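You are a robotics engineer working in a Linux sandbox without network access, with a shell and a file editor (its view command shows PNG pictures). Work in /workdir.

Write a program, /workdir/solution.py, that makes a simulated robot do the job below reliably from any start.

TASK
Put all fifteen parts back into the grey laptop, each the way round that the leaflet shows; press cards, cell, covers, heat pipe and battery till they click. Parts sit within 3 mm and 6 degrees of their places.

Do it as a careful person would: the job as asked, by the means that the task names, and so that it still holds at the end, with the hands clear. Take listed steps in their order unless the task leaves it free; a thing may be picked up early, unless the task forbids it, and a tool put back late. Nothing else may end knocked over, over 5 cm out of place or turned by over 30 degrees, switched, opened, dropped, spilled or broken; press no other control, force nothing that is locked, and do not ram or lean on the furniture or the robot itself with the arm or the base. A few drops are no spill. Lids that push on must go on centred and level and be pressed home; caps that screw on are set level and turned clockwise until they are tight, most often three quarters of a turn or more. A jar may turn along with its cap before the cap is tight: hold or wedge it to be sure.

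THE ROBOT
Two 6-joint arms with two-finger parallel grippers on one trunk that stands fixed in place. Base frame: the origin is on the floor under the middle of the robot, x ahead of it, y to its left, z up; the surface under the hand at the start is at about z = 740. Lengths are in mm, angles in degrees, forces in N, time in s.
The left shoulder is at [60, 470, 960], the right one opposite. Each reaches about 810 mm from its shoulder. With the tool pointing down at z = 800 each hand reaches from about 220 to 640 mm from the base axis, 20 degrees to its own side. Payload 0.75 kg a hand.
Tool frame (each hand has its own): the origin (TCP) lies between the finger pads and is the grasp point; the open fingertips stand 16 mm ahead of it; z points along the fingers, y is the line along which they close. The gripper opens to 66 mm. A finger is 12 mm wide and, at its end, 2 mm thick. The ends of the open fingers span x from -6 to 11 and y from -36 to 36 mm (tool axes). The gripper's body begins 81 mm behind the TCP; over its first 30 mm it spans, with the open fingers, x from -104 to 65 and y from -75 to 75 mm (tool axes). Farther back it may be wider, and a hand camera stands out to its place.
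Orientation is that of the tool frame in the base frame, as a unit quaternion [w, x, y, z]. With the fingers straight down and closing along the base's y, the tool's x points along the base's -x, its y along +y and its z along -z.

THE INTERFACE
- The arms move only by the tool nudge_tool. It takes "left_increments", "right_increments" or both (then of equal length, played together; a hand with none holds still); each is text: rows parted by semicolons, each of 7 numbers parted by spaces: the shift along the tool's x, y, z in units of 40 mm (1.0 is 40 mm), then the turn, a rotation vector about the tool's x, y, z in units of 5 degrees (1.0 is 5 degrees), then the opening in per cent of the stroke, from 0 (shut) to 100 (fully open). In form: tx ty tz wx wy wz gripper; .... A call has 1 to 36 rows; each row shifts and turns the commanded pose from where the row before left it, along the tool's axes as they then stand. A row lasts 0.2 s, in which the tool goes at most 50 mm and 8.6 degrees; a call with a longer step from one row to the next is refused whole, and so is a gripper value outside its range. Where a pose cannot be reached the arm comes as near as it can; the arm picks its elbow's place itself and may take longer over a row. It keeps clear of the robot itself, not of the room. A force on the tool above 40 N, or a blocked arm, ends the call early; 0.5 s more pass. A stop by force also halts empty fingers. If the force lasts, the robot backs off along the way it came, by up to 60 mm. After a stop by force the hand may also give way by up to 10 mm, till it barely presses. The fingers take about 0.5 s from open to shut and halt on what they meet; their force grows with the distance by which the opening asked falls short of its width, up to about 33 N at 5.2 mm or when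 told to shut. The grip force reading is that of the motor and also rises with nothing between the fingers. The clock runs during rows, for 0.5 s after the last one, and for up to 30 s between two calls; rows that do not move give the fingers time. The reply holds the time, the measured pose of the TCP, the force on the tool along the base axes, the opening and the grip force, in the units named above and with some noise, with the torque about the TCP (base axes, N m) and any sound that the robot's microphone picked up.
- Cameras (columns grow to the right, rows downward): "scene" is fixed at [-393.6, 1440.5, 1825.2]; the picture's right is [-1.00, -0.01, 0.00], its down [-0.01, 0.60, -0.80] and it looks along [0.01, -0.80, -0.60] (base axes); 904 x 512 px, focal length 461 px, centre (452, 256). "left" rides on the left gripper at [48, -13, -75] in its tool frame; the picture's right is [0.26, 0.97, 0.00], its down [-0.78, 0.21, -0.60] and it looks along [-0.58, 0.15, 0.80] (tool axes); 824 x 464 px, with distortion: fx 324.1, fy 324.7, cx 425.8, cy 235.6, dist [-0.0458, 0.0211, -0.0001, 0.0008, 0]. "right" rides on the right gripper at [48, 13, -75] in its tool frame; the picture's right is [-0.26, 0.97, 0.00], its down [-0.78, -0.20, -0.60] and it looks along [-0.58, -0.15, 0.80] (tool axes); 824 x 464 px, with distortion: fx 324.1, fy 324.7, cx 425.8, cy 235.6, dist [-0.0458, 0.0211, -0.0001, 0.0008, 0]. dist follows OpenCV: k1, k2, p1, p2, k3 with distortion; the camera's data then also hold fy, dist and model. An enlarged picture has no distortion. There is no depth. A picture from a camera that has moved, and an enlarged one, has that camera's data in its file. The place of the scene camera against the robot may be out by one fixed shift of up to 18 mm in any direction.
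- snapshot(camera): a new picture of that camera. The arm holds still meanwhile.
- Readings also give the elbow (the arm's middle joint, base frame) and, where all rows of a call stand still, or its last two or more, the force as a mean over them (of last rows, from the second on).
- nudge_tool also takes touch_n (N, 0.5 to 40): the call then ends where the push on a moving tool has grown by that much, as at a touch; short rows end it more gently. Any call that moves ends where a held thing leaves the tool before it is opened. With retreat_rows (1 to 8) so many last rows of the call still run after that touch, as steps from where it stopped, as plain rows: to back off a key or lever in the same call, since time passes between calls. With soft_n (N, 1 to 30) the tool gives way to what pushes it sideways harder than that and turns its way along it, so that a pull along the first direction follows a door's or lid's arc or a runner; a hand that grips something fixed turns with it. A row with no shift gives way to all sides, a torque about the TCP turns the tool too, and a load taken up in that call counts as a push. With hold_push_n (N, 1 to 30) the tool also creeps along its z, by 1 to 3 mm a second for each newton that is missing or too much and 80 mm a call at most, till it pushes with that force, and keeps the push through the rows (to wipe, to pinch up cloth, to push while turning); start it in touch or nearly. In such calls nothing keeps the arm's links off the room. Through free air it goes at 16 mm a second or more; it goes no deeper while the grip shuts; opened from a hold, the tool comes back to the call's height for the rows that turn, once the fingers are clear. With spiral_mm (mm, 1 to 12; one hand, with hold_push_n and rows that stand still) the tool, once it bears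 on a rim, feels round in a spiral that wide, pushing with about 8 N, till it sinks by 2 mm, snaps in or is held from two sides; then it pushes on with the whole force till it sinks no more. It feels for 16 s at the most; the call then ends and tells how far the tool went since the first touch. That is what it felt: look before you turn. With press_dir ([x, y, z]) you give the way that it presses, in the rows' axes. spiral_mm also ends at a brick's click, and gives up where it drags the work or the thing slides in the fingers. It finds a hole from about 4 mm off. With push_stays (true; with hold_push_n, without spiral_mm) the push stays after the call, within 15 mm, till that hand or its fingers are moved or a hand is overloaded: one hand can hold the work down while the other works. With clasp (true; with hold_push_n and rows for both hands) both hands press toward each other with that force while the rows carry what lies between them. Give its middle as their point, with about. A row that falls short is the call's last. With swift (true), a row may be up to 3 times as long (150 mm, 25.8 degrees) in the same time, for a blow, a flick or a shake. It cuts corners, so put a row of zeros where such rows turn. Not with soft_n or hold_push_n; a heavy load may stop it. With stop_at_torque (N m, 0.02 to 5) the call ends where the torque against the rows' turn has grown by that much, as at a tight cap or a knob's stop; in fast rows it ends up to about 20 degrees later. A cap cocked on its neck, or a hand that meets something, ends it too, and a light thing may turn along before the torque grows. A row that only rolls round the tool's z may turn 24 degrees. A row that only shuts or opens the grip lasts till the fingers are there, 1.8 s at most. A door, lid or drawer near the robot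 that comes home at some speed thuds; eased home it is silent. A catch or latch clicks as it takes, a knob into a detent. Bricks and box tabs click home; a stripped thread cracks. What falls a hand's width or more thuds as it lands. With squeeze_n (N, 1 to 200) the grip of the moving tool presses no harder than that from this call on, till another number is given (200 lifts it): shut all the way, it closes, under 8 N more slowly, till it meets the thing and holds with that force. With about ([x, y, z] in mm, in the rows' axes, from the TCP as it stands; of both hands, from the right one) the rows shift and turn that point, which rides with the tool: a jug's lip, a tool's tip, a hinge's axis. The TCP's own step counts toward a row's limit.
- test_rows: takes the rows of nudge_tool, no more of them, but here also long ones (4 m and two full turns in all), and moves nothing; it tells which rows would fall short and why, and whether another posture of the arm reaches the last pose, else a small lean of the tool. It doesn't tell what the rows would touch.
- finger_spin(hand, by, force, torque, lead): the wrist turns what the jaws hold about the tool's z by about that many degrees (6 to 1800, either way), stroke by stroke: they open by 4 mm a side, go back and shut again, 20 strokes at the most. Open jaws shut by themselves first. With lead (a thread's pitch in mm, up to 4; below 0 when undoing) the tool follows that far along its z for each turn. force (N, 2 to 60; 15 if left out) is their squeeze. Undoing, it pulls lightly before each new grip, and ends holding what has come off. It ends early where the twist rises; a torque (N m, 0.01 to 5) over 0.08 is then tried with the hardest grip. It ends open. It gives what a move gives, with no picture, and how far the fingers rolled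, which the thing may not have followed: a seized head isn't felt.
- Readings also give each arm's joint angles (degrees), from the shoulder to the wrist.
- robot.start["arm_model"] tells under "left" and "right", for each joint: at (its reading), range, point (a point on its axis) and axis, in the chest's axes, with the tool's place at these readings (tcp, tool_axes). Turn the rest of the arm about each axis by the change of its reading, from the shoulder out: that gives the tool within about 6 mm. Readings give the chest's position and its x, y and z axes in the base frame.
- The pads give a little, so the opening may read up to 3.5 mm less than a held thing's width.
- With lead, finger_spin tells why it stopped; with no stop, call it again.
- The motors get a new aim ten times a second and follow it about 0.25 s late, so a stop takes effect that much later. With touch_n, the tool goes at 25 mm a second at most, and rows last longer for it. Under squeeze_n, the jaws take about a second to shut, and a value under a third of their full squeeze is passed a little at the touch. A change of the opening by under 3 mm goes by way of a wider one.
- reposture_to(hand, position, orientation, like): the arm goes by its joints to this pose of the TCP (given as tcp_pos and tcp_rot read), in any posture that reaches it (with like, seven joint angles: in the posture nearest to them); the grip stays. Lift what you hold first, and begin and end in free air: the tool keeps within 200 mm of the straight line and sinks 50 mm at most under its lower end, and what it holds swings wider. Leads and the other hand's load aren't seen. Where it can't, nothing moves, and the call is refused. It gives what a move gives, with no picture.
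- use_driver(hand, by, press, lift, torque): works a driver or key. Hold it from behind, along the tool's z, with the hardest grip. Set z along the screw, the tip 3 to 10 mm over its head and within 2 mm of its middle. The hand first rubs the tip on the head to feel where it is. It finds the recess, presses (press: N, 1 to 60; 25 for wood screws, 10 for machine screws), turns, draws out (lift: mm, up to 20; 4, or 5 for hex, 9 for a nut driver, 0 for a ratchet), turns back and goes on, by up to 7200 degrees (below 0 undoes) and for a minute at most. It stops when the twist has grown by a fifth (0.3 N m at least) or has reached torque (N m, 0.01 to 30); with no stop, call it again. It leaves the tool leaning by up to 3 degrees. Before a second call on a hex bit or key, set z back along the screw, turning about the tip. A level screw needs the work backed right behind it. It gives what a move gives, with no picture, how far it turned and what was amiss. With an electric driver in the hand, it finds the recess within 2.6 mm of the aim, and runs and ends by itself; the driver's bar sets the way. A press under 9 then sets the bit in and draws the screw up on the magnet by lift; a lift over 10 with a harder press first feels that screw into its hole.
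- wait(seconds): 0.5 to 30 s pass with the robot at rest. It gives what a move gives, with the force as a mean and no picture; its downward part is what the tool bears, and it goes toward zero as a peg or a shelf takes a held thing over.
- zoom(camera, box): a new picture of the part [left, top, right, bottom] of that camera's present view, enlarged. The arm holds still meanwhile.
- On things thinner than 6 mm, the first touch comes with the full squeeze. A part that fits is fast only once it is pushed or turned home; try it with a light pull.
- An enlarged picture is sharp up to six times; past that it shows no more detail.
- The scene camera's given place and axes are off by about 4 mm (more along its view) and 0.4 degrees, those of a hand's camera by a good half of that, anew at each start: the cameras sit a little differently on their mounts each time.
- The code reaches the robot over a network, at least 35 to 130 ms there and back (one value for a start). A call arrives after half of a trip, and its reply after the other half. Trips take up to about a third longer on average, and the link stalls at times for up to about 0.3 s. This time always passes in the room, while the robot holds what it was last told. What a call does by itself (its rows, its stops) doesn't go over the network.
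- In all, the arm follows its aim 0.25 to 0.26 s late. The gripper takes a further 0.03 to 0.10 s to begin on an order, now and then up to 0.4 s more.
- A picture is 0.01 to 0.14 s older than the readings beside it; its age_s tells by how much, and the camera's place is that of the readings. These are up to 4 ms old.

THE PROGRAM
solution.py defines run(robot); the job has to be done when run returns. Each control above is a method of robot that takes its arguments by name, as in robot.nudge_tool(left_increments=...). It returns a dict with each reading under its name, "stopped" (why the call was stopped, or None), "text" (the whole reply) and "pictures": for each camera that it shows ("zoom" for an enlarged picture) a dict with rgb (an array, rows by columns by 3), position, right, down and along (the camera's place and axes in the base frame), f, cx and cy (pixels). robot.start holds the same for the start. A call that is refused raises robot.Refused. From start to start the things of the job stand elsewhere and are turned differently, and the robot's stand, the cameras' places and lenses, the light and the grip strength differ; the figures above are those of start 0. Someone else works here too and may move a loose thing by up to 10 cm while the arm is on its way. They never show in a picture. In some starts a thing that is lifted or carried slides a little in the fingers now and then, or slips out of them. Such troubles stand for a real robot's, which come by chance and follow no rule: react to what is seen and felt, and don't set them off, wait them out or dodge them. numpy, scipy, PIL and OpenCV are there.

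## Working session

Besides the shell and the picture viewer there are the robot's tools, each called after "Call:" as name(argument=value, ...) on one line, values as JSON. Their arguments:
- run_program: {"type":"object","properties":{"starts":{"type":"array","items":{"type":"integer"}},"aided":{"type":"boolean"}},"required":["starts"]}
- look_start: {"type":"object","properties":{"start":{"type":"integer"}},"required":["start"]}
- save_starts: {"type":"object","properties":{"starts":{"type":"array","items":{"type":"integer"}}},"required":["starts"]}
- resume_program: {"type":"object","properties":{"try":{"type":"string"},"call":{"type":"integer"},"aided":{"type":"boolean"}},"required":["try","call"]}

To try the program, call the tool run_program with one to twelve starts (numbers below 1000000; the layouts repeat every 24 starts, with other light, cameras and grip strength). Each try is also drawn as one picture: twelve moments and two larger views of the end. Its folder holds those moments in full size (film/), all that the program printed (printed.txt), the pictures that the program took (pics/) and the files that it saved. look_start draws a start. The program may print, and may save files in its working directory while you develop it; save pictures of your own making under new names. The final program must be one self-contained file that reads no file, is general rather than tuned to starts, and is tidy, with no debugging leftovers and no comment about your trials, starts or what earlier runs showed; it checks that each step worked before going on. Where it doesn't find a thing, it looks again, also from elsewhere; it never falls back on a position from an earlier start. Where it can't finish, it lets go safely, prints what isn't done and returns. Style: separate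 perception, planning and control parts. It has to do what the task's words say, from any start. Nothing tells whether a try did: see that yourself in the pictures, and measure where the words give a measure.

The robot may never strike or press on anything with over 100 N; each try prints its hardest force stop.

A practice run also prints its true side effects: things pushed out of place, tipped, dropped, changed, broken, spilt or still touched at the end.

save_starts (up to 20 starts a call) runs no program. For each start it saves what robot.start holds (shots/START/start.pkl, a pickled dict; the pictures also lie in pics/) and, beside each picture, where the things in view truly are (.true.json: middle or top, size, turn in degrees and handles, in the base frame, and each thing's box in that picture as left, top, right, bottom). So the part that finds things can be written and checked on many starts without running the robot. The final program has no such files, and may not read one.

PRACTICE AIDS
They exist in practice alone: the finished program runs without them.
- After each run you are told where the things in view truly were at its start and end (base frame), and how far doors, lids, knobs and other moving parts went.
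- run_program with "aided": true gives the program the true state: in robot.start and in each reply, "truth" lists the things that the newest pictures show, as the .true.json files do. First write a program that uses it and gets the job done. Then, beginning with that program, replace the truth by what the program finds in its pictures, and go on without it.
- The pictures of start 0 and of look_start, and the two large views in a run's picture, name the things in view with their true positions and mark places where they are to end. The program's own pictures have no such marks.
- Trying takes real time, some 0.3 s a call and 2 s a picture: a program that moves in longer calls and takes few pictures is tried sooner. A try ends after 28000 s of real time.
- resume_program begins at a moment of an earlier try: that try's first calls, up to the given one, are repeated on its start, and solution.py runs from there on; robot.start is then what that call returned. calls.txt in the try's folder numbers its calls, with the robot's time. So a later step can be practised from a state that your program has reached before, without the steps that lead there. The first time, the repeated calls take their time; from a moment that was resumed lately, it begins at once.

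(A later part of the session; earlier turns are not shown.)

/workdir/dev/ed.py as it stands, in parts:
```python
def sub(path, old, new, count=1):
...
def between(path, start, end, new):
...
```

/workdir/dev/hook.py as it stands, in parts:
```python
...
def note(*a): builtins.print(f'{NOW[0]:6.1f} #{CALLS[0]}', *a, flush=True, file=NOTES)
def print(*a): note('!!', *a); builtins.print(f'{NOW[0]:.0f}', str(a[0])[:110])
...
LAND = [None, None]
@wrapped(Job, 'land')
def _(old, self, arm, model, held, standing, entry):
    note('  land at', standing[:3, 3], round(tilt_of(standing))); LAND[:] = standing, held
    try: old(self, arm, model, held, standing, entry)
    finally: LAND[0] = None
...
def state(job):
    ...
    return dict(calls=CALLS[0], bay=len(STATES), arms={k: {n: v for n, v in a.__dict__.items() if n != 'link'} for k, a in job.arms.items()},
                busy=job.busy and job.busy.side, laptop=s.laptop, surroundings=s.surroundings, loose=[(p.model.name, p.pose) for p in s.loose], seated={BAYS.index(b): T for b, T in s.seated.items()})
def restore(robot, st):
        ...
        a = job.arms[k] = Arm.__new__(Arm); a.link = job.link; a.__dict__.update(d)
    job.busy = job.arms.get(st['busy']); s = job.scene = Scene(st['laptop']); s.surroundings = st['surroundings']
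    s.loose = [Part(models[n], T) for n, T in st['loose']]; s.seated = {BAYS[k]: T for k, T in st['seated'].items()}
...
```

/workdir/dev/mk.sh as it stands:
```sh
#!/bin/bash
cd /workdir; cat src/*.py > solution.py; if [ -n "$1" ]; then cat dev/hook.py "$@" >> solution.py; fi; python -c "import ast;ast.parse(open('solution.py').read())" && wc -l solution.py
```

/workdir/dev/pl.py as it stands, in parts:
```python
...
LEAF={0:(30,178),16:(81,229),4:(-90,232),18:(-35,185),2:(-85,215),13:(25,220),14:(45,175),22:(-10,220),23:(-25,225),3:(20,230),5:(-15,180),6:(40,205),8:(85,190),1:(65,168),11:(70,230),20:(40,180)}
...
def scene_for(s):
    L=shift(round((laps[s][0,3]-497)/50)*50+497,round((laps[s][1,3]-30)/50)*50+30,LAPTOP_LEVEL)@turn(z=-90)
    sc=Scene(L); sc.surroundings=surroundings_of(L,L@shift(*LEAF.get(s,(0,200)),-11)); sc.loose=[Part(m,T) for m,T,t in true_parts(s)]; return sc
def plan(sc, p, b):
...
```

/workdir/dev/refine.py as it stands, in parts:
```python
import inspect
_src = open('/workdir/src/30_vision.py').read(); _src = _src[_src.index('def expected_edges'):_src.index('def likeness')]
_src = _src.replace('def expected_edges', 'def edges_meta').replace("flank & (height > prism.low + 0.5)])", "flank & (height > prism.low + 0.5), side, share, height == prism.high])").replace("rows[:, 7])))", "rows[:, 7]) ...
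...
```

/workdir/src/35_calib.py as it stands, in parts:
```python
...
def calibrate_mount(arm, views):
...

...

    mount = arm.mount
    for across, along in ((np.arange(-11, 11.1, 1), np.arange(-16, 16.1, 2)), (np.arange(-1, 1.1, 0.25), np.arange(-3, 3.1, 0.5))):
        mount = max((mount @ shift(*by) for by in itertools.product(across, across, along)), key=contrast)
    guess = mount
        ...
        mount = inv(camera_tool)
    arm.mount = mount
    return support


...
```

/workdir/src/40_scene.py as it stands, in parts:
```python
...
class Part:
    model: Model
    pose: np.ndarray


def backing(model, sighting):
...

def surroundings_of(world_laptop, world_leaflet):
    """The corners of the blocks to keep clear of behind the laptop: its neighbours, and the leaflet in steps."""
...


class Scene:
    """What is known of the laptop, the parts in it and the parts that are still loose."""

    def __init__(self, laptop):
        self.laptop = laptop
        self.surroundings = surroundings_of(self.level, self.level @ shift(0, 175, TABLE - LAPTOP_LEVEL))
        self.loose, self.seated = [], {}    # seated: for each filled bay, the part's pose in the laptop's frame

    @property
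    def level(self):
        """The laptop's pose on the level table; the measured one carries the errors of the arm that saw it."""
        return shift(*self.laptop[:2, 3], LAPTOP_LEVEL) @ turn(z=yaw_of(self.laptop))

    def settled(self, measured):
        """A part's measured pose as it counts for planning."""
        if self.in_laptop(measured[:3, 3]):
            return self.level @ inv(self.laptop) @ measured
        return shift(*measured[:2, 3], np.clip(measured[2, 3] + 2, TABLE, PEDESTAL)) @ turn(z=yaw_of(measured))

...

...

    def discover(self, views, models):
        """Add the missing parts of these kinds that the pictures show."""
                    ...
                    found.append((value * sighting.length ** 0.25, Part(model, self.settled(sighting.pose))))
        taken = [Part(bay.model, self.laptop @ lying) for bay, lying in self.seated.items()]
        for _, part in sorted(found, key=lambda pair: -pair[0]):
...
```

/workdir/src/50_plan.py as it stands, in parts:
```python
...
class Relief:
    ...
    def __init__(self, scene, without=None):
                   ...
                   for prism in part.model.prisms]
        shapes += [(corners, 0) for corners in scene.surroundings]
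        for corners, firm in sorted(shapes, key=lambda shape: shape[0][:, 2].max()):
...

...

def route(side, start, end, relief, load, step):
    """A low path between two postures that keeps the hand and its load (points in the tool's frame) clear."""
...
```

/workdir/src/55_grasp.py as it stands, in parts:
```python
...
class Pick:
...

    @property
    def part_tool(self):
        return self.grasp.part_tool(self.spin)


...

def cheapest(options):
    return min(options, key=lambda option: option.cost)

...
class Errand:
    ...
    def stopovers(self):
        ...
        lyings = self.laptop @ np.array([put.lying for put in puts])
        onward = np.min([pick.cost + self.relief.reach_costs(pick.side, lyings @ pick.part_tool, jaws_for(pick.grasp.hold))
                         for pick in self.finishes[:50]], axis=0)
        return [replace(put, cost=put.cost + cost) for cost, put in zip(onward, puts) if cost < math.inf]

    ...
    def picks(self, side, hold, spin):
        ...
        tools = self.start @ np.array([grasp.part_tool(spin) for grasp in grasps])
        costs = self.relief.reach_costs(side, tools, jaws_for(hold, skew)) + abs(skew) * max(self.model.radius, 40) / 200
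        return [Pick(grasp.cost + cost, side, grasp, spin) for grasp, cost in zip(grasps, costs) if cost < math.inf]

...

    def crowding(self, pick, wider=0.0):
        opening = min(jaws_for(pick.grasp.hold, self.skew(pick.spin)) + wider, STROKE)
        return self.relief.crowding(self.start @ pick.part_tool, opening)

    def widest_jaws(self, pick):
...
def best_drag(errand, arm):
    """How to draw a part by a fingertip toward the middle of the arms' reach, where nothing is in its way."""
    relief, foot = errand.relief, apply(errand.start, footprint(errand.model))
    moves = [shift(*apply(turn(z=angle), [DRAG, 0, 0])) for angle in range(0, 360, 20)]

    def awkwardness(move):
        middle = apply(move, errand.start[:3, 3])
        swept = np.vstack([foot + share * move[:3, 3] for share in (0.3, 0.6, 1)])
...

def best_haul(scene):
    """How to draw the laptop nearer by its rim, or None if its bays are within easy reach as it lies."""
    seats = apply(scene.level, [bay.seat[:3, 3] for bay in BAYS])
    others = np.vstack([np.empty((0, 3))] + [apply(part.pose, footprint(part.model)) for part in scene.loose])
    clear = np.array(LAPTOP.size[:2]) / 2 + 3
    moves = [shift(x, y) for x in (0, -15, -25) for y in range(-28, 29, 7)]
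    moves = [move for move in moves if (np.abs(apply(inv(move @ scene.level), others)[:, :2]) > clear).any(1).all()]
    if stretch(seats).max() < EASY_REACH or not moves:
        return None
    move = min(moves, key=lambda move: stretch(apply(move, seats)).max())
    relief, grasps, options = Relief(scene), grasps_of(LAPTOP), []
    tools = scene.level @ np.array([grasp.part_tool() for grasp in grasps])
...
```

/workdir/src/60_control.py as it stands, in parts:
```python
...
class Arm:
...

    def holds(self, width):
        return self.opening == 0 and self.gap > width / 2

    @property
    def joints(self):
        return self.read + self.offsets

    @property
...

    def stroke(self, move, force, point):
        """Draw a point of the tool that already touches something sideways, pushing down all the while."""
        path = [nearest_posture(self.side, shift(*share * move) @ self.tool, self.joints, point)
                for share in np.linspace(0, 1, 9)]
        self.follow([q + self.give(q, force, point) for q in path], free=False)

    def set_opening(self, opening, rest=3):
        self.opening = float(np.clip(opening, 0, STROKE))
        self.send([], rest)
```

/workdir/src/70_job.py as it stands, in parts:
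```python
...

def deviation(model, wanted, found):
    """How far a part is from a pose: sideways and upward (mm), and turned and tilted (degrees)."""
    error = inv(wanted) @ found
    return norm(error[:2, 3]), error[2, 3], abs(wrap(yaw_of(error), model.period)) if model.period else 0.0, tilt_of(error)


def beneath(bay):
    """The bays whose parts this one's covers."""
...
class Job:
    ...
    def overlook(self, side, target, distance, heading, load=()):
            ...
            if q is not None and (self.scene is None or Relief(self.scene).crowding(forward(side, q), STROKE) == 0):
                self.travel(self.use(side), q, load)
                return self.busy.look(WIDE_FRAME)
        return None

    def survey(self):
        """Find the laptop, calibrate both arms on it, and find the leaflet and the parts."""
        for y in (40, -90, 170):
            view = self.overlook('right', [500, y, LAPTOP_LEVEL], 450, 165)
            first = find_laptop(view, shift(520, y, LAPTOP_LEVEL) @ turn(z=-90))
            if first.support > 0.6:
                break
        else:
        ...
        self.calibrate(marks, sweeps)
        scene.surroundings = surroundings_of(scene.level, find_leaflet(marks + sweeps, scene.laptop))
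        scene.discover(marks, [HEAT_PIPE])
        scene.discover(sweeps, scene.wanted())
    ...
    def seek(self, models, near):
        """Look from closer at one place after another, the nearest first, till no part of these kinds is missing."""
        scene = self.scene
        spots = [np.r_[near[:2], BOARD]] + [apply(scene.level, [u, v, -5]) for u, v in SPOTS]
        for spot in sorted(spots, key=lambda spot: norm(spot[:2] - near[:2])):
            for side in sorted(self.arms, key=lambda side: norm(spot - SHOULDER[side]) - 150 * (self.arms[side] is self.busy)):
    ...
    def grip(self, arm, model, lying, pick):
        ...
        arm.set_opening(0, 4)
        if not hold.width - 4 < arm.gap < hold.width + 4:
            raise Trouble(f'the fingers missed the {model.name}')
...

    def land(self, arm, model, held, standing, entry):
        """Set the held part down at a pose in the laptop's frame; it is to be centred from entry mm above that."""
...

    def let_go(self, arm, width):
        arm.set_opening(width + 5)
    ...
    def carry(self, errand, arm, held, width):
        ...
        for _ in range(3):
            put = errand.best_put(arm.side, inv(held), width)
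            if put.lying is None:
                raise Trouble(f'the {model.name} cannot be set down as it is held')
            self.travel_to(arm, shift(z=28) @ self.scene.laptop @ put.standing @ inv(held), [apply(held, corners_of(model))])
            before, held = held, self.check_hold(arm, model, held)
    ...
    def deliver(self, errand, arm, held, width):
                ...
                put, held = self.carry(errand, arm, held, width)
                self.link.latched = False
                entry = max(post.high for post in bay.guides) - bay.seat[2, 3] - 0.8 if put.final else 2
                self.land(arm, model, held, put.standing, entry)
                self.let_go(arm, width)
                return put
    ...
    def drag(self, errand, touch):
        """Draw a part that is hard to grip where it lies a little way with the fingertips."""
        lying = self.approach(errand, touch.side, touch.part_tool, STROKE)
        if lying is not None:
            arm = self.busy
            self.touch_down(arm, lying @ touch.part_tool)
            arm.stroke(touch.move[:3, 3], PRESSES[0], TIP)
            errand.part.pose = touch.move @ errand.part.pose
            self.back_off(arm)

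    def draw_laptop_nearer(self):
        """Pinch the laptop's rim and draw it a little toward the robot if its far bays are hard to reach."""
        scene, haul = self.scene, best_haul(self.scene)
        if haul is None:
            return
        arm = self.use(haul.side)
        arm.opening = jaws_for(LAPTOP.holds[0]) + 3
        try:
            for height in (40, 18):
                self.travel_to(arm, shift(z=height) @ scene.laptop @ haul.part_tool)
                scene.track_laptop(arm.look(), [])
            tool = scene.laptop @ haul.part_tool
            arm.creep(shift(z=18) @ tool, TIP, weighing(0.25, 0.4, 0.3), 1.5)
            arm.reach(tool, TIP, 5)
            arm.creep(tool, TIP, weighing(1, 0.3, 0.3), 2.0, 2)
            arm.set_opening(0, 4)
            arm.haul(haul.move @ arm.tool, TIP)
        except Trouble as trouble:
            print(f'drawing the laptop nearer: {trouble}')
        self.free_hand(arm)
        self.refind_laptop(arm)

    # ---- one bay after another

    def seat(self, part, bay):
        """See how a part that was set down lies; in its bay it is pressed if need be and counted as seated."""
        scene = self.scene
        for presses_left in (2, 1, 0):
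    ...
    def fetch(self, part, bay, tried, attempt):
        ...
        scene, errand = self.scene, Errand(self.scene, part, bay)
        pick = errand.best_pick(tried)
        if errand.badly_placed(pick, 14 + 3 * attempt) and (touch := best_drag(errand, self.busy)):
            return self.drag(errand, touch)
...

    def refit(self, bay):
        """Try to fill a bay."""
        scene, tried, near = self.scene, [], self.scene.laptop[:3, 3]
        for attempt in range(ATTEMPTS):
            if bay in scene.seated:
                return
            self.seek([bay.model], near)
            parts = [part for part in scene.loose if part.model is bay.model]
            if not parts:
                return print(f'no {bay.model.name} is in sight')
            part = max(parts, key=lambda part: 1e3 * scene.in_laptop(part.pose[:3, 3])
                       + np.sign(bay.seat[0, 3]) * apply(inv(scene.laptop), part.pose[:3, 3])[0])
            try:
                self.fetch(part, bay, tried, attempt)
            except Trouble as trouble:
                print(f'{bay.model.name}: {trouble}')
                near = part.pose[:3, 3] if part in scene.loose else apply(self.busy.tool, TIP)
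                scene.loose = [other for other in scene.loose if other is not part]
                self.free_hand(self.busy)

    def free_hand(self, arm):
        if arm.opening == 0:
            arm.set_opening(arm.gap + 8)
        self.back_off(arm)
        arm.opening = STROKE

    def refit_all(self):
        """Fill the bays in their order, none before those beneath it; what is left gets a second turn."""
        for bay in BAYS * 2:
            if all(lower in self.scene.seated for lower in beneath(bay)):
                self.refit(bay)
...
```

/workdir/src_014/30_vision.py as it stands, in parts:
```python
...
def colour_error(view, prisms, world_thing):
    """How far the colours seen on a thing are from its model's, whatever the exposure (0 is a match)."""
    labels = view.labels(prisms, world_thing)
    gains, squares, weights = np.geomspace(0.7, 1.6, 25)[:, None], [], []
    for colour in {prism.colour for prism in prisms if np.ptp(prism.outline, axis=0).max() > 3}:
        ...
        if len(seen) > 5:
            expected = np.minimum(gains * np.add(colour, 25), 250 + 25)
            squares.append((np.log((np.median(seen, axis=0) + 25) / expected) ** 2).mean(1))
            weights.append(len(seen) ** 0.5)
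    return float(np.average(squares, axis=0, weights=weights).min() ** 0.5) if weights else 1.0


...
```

```bash
cd /workdir; export OMP_NUM_THREADS=1; cp -r src src_017; cat > /tmp/e.py <<'E'
exec(open('/workdir/dev/ed.py').read())
# calibration check
sub('src/35_calib.py', '''    arm.mount = mount
    return support
''', '''    if support < 0.7:
        raise Trouble(f'the {arm.side} camera does not show the fingers')
    arm.mount = mount
''')
sub('src/35_calib.py', '''    for across, along in ((np.arange(-11, 11.1, 1), np.arange(-16, 16.1, 2)), (np.arange(-1, 1.1, 0.25), np.arange(-3, 3.1, 0.5))):
''', '''    for across, along in ((np.linspace(-11, 11, 23), np.linspace(-16, 16, 17)),
                          (np.linspace(-1, 1, 9), np.linspace(-3, 3, 13))):
''')
# shade
sub('src/30_vision.py', '''    """How far the colours seen on a thing are from its model's, whatever the exposure (0 is a match)."""''',
 '''    """How far the colours seen on a thing are from its model's (0 is a match); only deep shade counts against it."""''')
sub('src/30_vision.py', "np.geomspace(0.7, 1.6, 25)[:, None], [], []", "np.geomspace(0.4, 1.6, 37), [], []")
sub('src/30_vision.py', "np.minimum(gains * np.add(colour, 25), 250 + 25)", "np.minimum(np.outer(gains, np.add(colour, 25)), 250 + 25)")
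sub('src/30_vision.py', '''    return float(np.average(squares, axis=0, weights=weights).min() ** 0.5) if weights else 1.0
''', '''    if not weights:
        return 1.0
    return float(np.min(np.average(squares, axis=0, weights=weights) ** 0.5 + 0.2 * np.log(0.7 / gains).clip(0)))
''')
# scene: leaflet, doubts
between('src/40_scene.py', 'def surroundings_of', '''    @property
    def level''', '''class Scene:
    """What is known of the laptop, the parts in it and the parts that are still loose."""

    def __init__(self, laptop):
        self.laptop = laptop
        self.leaflet = self.level @ shift(0, 175, TABLE - LAPTOP_LEVEL)
        self.loose, self.seated = [], {}    # seated: for each filled bay, the part's pose in the laptop's frame
        self.doubted = []                   # finds that could not be picked up

    def surroundings(self):
        """The corners of the blocks to keep clear of behind the laptop: its neighbours, and the leaflet in steps."""
        steps = [block(-LEAFLET_HALF - 6, LEAFLET_HALF + 6, share * LEAFLET_LEAN - 6, 200,
                       0, (share + 0.03) * LEAFLET_RISE, WHITE) for share in np.arange(0, 1, 0.03)]
        return ([apply(self.first_place, prism.corners()) for prism in NEIGHBOURS]
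                + [apply(self.leaflet, step.corners()) for step in steps])

''')
sub('src/40_scene.py', '''        self.laptop = laptop
        self.leaflet =''', '''        self.laptop = laptop
        self.first_place = self.level
        self.leaflet =''')
between('src/40_scene.py', '''    def discover(self''', '''        taken = [''', '''    def credit(self, part):
        """What a part's place adds to the merit of its sighting: the leaflet's pictures of parts are not to count."""
        u, v, _ = apply(inv(self.leaflet), part.pose[:3, 3])
        if (abs(u) < LEAFLET_HALF and v > 15) or (np.abs(apply(inv(self.laptop), part.pose[:3, 3])[:2]) > WORKPLACE).any():
            return -1.0
        return -0.07 * sum(other.model is part.model and overlap(part, other) for other in self.doubted)

    def discover(self, views, models):
        """Add the missing parts of these kinds that the pictures show."""
        found = []
        for view, model in itertools.product(views, models):
            eye, ahead = view.camera[:3, 3], view.camera[:3, :3] @ np.linalg.inv(view.lens) @ [412, 230, 1]
            middle = eye + ahead * (BOARD - eye[2]) / ahead[2]
            plane = shift(*middle[:2], BOARD + 2) @ turn(z=np.degrees(np.arctan2(view.camera[1, 0], view.camera[0, 0])))
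            reach = np.minimum(norm(middle - eye) / view.lens[0, 0] * np.array([412, 260]), 450)
            for value, sighting in search(view, model, plane, reach, 2 + 2 * self.missing(model)):
                part = Part(model, self.settled(sighting.pose))
                value += self.credit(part)
                if value > (0.58 if model.period else 0.66) and sighting.length > 0.9 * sum(model.size[:2]):
                    found.append((value * sighting.length ** 0.25, part))
''')
sub('src/40_scene.py', '''    model: Model
    pose: np.ndarray
''', '''    model: Model
    pose: np.ndarray
    inspected: bool = False    # whether it was tried in its bay as it lies now
''')
# relief
sub('src/50_plan.py', "for corners in scene.surroundings]", "for corners in scene.surroundings()]")
between('src/50_plan.py', '''    def crowding(self''', '''def route(''', '''    def finger_room(self, tools, opening):
        return self.room(self.near, apply_each(tools, np.vstack(finger_pieces(opening, [FINGER_SKIN]))))

    def crowding(self, tools, opening, width=None):
        """What it costs to bring the hand to poses, and to shut it there to a width; infinite where it hits something."""
        fingers, body = self.finger_room(tools, opening), self.room(self.around, apply_each(tools, GRIPPER))
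        costs = (0.8 - fingers).clip(0) + 6 * (-1 - fingers).clip(0) + (9 - body).clip(0) / 3
        if width:
            shutting = np.minimum(self.finger_room(tools, width + 1), self.finger_room(tools, (width + opening) / 2))
            costs += 8 * (np.minimum(fingers, 0.5) - shutting - 0.5).clip(0)
        return np.where((fingers < -2.5) | (body < 3), math.inf, costs)

    def reach_costs(self, side, tools, opening, width=None):
        """Strain and crowding together, for many poses of the tool."""
        costs = strain(side, tools)
        costs[costs < math.inf] += self.crowding(tools[costs < math.inf], opening, width)
        return costs


''')
sub('src/55_grasp.py', '''        onward = np.min([pick.cost + self.relief.reach_costs(pick.side, lyings @ pick.part_tool, jaws_for(pick.grasp.hold))
                         for pick in self.finishes[:50]], axis=0)''', '''        onward = np.min([pick.cost + self.relief.reach_costs(
            pick.side, lyings @ pick.part_tool, jaws_for(pick.grasp.hold), pick.grasp.hold.width)
            for pick in self.finishes[:50]], axis=0)''')
sub('src/55_grasp.py', '''        costs = self.relief.reach_costs(side, tools, jaws_for(hold, skew)) + abs(skew) * max(self.model.radius, 40) / 200
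''', '''        costs = self.relief.reach_costs(side, tools, jaws_for(hold, skew), hold.width)
        costs += abs(skew) * max(self.model.radius, 40) / 200
''')
sub('src/55_grasp.py', '''        return self.relief.crowding(self.start @ pick.part_tool, opening)
''', '''        return self.relief.crowding(self.start @ pick.part_tool, opening, pick.grasp.hold.width)

    def standoff(self, laptop_tool, width):
        """How far above a pose in the laptop's frame the fingertips would meet something."""
        return -self.relief.finger_room(self.laptop @ laptop_tool, width)

    def way_home(self):
        """The shift over the table that would bring the part to its bay, or None if it lies turned against it."""
        seat = self.laptop @ self.bay.seat
        return shift(*(seat - self.part.pose)[:2, 3]) if deviation(self.model, seat, self.part.pose)[2] < 8 else None

    def near_home(self, within):
        return self.way_home() is not None and norm(self.way_home()[:3, 3]) < within
''')
sub('src/55_grasp.py', '''def cheapest(options):''', '''def deviation(model, wanted, found):
    """How far a part is from a pose: sideways and upward (mm), and turned and tilted (degrees)."""
    error = inv(wanted) @ found
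    return norm(error[:2, 3]), error[2, 3], abs(wrap(yaw_of(error), model.period)) if model.period else 0.0, tilt_of(error)


def cheapest(options):''')
between('src/70_job.py', 'def deviation(', 'def beneath(', '')
sub('src/55_grasp.py', '''    """How to draw a part by a fingertip toward the middle of the arms' reach, where nothing is in its way."""
''', '''    """How to draw a part by a fingertip into its bay, or toward the middle of the arms' reach where the way is clear."""
''')
sub('src/55_grasp.py', '''    moves = [shift(*apply(turn(z=angle), [DRAG, 0, 0])) for angle in range(0, 360, 20)]
''', '''    moves = [shift(*apply(turn(z=angle), [DRAG, 0, 0])) for angle in range(0, 360, 20)]
    if errand.near_home(20):
        moves = [errand.way_home()]
''')
between('src/55_grasp.py', '''def best_haul(scene):''', '''    relief, grasps, options = Relief(scene)''', '''def best_haul(scene):
    """How to draw the laptop nearer by its rim, within a few centimetres of its first place; None if there is no need."""
    seats = apply(scene.level, [bay.seat[:3, 3] for bay in BAYS])
    others = np.vstack([np.empty((0, 3))] + [apply(part.pose, footprint(part.model)) for part in scene.loose])
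    clear, back = np.array(LAPTOP.size[:2]) / 2 + 3, shift(*(scene.first_place - scene.level)[:2, 3])
    moves = [shift(x, y) @ back for x in (0, -15, -25) for y in range(-28, 29, 7)]
    moves = [move for move in moves if (np.abs(apply(inv(move @ scene.level), others)[:, :2]) > clear).any(1).all()]
    move = min(moves, key=lambda move: stretch(apply(move, seats)).max(), default=np.eye(4))
    if stretch(seats).max() < max(EASY_REACH, stretch(apply(move, seats)).max() + 8):
        return None
''')
# control
between('src/60_control.py', '''    def stroke(self''', '''    def set_opening''', '''    def stroke(self, move, force, point):
        """Draw a point of the tool that already touches something sideways, pushing down all the while."""
        start, lead = self.tool, np.zeros(3)
        for _ in range(4):
            left = (move - pose_error(start, self.tool, point)[:3]) * [1, 1, 0]
            if norm(left) < 0.7 + norm(move) / 8:
                return
            path = [nearest_posture(self.side, shift(*lead + share * left) @ start, self.joints, point)
                    for share in np.linspace(0, 1, 2 + int(norm(left) / 5))]
            self.follow([q + self.give(q, force, point) for q in path], free=False)
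            lead += left

''')
# job
J='src/70_job.py'
sub(J, '''                self.travel(self.use(side), q, load)
                return self.busy.look(WIDE_FRAME)
''', '''                try:
                    self.travel(self.use(side), q, load)
                    return self.busy.look(WIDE_FRAME)
                except Trouble as trouble:
                    print(f'looking round: {trouble}')
                    self.back_off(self.busy)
''')
sub(J, '''            first = find_laptop(view, shift(520, y, LAPTOP_LEVEL) @ turn(z=-90))
            if first.support > 0.6:
''', '''            if view and (first := find_laptop(view, shift(520, y, LAPTOP_LEVEL) @ turn(z=-90))).support > 0.6:
''')
sub(J, '''        scene.surroundings = surroundings_of(scene.level, find_leaflet(marks + sweeps, scene.laptop))
''', '''        scene.first_place, scene.leaflet = scene.level, find_leaflet(marks + sweeps, scene.laptop)
''')
sub(J, "        if not hold.width - 4 < arm.gap < hold.width + 4:", "        if not arm.grips(hold):")
sub('src/60_control.py', '''    def holds(self, width):
        return self.opening == 0 and self.gap > width / 2
''', '''    def holds(self, width):
        return self.opening == 0 and self.gap > width / 2

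    def grips(self, hold):
        """Whether the fingers have shut squarely on a hold; the pads give a little."""
        return hold.width - 3.3 < self.gap < hold.width + 1.5
''')
between(J, '''    def land(self''', '''    def let_go(''', '''    def land(self, errand, arm, put, held):
        """Set the held part down; it is centred a little above the guides, or above where the fingertips would touch."""
        scene, model, lever = self.scene, errand.model, math.radians(min(errand.model.radius, 80))
        entry = max(post.high for post in errand.bay.guides) - errand.bay.seat[2, 3] - 0.8 if put.final else 2

        def standoff():
            return errand.standoff(put.standing @ inv(held), arm.gap + 1)

        def hovering():
            tool = scene.laptop @ shift(z=max(entry, standoff())) @ put.standing @ inv(held)
            return raised(arm.side, nearest_posture(arm.side, tool, arm.joints, held[:3, 3]), HOVER)

        def error():
            return inv(scene.laptop @ put.standing) @ arm.tool @ held

        arm.go(hovering(), 12)
        held = self.check_hold(arm, model, held)
        for attempt in range(LANDINGS):
            if attempt:
                arm.rise(entry + HOVER + SINK)
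            weights = weighing(1, max(0.35 * lever, 0.11), lever)
            down = weights @ jacobian(arm.side, arm.joints, held[:3, 3])[:, 1]
            weights = (np.eye(6) - 0.8 * np.outer(down, down) / (down @ down)) @ weights
            arm.creep(forward(arm.side, hovering()), held[:3, 3], weights, 0.6, 8)
            arm.rise(max(standoff() - 2.5, 0) - error()[2, 3] - SINK, free=False)
            if self.link.latched:
                return
            held = self.check_hold(arm, model, held)
            if np.abs(error()[:2, 3]).max() + lever * deviation(model, np.eye(4), error())[2] < 1.6 + 0.3 * attempt:
                return

''')
sub(J, '''            put = errand.best_put(arm.side, inv(held), width)
            if put.lying is None:
                raise Trouble(f'the {model.name} cannot be set down as it is held')
''', '''            puts = (errand.best_put(arm.side, shift(z=fall) @ inv(held), width) for fall in (0, 4))
            put = next((put for put in puts if put.cost < math.inf), None)
            if put is None:
                raise Trouble(f'the {model.name} cannot be set down as it is held')
''')
sub(J, '''                self.link.latched = False
                entry = max(post.high for post in bay.guides) - bay.seat[2, 3] - 0.8 if put.final else 2
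                self.land(arm, model, held, put.standing, entry)
''', '''                self.link.latched = False
                self.land(errand, arm, put, held)
''')
sub(J, '''        """Draw a part that is hard to grip where it lies a little way with the fingertips."""
        lying = self.approach(errand, touch.side, touch.part_tool, STROKE)
        if lying is not None:
            arm = self.busy
            self.touch_down(arm, lying @ touch.part_tool)
            arm.stroke(touch.move[:3, 3], PRESSES[0], TIP)
            errand.part.pose = touch.move @ errand.part.pose
            self.back_off(arm)
''', '''        """Draw a part that is hard to grip where it lies a little way with the fingertips."""
        lying = self.approach(errand, touch.side, touch.part_tool, STROKE)
        if lying is not None:
            arm, part = self.busy, errand.part
            move = errand.way_home() if errand.near_home(20) else touch.move
            self.touch_down(arm, lying @ touch.part_tool)
            arm.stroke(move[:3, 3], PRESSES[0], TIP)
            part.pose, part.inspected = move @ part.pose, False
            self.back_off(arm)
''')
between(J, '''    def draw_laptop_nearer(self''', '''    # ---- one bay after''', '''    def draw_laptop_nearer(self):
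        """Pinch the laptop's rim and draw it a little toward the robot if its far bays are hard to reach."""
        scene, rim = self.scene, LAPTOP.holds[0]
        for deeper in (0, 1.5, 3):
            haul = best_haul(scene)
            if haul is None:
                return
            try:
                arm = self.use(haul.side)
                arm.opening = jaws_for(rim) + 3
                for height in (40, 18):
                    self.travel_to(arm, shift(z=height) @ scene.laptop @ haul.part_tool)
                    scene.track_laptop(arm.look(), [])
                tool = shift(z=-deeper) @ scene.laptop @ haul.part_tool
                arm.creep(shift(z=18) @ tool, TIP, weighing(0.25, 0.4, 0.3), 1.5)
                arm.reach(tool, TIP, 5)
                arm.creep(tool, TIP, weighing(1, 0.3, 0.3), 2.0, 2)
                arm.set_opening(0, 4)
                if not arm.grips(rim):
                    raise Trouble('the fingers missed the rim')
                arm.haul(haul.move @ arm.tool, TIP)
            except Trouble as trouble:
                print(f'drawing the laptop nearer: {trouble}')
            self.free_hand(self.busy)
            self.refind_laptop(self.busy)

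''')
sub(J, '''        scene = self.scene
        for presses_left in (2, 1, 0):
''', '''        scene, part.inspected = self.scene, True
        for presses_left in (2, 1, 0):
''')
sub(J, '''        pick = errand.best_pick(tried)
''', '''        if not part.inspected and errand.near_home(5) and (touch := best_touch(errand, self.busy)).cost < math.inf:
            if self.approach(errand, touch.side, touch.part_tool, STROKE) is not None:
                self.seat(part, bay)
            return
        pick = errand.best_pick(tried)
''')
between(J, '''    def refit(self, bay):''', '''    def refit_all''', '''    def refit(self, bay):
        """Try to fill a bay."""
        scene, tried, near = self.scene, [], self.scene.laptop[:3, 3]
        self.link.latched, scene.doubted = False, []
        for attempt in range(ATTEMPTS):
            if bay in scene.seated:
                return
            self.seek([bay.model], near)
            parts = [part for part in scene.loose if part.model is bay.model]
            if not parts:
                return print(f'no {bay.model.name} is in sight')
            part = max(parts, key=lambda part: 1e3 * scene.in_laptop(part.pose[:3, 3])
                       + np.sign(bay.seat[0, 3]) * apply(inv(scene.laptop), part.pose[:3, 3])[0])
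            try:
                self.fetch(part, bay, tried, attempt)
            except Trouble as trouble:
                print(f'{bay.model.name}: {trouble}')
                near = part.pose[:3, 3] if part in scene.loose else apply(self.busy.tool, TIP)
                scene.doubted += [other for other in scene.loose if other is part]
                scene.loose = [other for other in scene.loose if other is not part]
                self.free_hand(self.busy)

    def free_hand(self, arm):
        if arm.opening == 0:
            with contextlib.suppress(Trouble):
                arm.set_opening(arm.gap + 8)
        self.back_off(arm)
        arm.opening = STROKE

''')
# dev hook
H='dev/hook.py'
sub(H, '''def _(old, self, arm, model, held, standing, entry):
    note('  land at', standing[:3, 3], round(tilt_of(standing))); LAND[:] = standing, held
    try: old(self, arm, model, held, standing, entry)''', '''def _(old, self, errand, arm, put, held):
    standing = put.standing; note('  land at', standing[:3, 3], round(tilt_of(standing)), f'standoff {errand.standoff(standing @ inv(held), arm.gap + 1):.1f}'); LAND[:] = standing, held
    try: old(self, errand, arm, put, held)''')
sub(H, "surroundings=s.surroundings,", "leaflet=s.leaflet, first_place=s.first_place,")
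sub(H, "s.surroundings = st['surroundings']", "s.leaflet = st['leaflet'] if 'leaflet' in st else pose(st['surroundings'][2][[4, 5]].mean(0) + [6, 0, 0], s.level[:3, :3]); s.first_place = st.get('first_place', s.level)")
sub('dev/pl.py', "sc.surroundings=surroundings_of(L,L@shift(*LEAF.get(s,(0,200)),-11))", "sc.leaflet=L@shift(*LEAF.get(s,(0,200)),-11)")
E
python /tmp/e.py && dev/mk.sh /dev/null && python dev/lint.py | head; cat dev/res.py; time python dev/pl.py 2 4 5 13 14 23 18 16 | cut -c1-400
```

```text
2009 solution.py
unused local low strip
unused local high strip
unused local colour strip
unused local out strip
unused local x corner_guides
unused local y corner_guides
unused local half_x corner_guides
unused local half_y corner_guides
unused local length corner_guides
unused local top corner_guides
"usage: res.py run state_index script  -> solution.py with the embedded state STATE"
import pickle, sys, base64, zlib, subprocess
L = pickle.load(open(f'/workdir/runs/{sys.argv[1]}/log.pkl', 'rb')); st = L['states'][int(sys.argv[2])]
open('/tmp/_state.py', 'w').write(f"STATE = pickle.loads(zlib.decompress(base64.b64decode('{base64.b64encode(zlib.compress(pickle.dumps(st))).decode()}')))\n")
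subprocess.run(['/workdir/dev/mk.sh', '/tmp/_state.py', sys.argv[3]]); print('call', st['calls'])
2 [547 -70] haul r [-25.   0.] at [  77. -116.    1.] pitch 14 cost 3.1
   fan l38w54 | fan r27w54 | wire l21w30(11)>-80,-70,-15>r21 | cloc l35/T10 | pipe r35w10/T5 18s
4 [597  30] haul l [-25.  28.] at [-113. -116.    1.] pitch 14 cost 0.6
   spea l35s-24 | fan l27w54 | fan r27/T25(15) | memo r27(16)>80,-70,0>l32/T5 | memo r27/T30(19) | port r38w44(12)>80,-70,0>r27 | wire l32s12/T10(10) | shie r27(14)>0,-70,180>l32/T5 | pipe l27w10/T25(15) 18s
5 [547 -20] haul r [-25. -28.] at [ 113. -116.    1.] pitch 14 cost 0.6
   spea l38s12 | fan l32w54 | fan r21w54 | memo r35/T5 | port r21s-12 | wire l27w30(11)>-10,-85,-75>r14 | cloc l32/T5 | pipe r32w10/T10 13s
13 [547 130] haul l [-25.  28.] at [-113. -116.    1.] pitch 14 cost 0.6
   spea l21s12 | fan DRAGr[ 662 -313]r38/T30(21) | memo r35(12)>80,-70,0>l14 | memo r35(12)>80,-70,0>l14 | port r38s-24 13s
14 [547 -20] haul r [-25. -28.] at [ 113. -116.    1.] pitch 14 cost 0.6
   fan l38/T5 | fan r21w54 | memo r35/T5 | cloc l32/T5 | pipe r32w10/T10(8) 11s
23 [547  30] haul l [-25.  28.] at [-113. -116.    1.] pitch 14 cost 0.6
   spea l38w62(9) | fan l14w54 | fan DRAGr[ 753 -311]r35w54s-12 | memo r21(11)>80,-70,0>l27 | memo r32/T10(8) | wire l27w30 | shie r27(8)>0,-70,180>l27 | pipe l27w10/T10 12s
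18 [447  80]
   fan DRAGr[ 713 -190]DRAGr[ 675 -203]r14w54/T25(15) | memo r14(11)>80,-70,0>l14 9s
16 [447  30]
   spea r27w62 | fan l27w54/T15(12) | pipe r38w10 8s
real	0m52.883s
user	1m39.177s
sys	0m3.965s
```

```bash
cd /workdir && ls && wc -l src/*.py solution.py && tail -5 solution.py && ls runs | tail -15
```

```text
dev
pics
runs
shots
solution.py
src
src_014
src_017
start0
    78 src/00_head.py
   181 src/10_models.py
    48 src/20_kin.py
   260 src/30_vision.py
    69 src/35_calib.py
   210 src/40_scene.py
   151 src/50_plan.py
   294 src/55_grasp.py
   170 src/60_control.py
   419 src/70_job.py
  2009 solution.py
  3889 total
def run(robot):
    t = time.process_time()
    try: _run(robot)
    except Exception: traceback.print_exc(file=sys.stdout)
    note('cpu', round(time.process_time() - t), 'views', len(LOG)); dump()
016_start22
016_start23
016_start4
017_start26
017_start28
017_start29
017_start36
017_start37
017_start38
017_start40
017_start41
017_start42
017_start45
017_start46
017_start47
```

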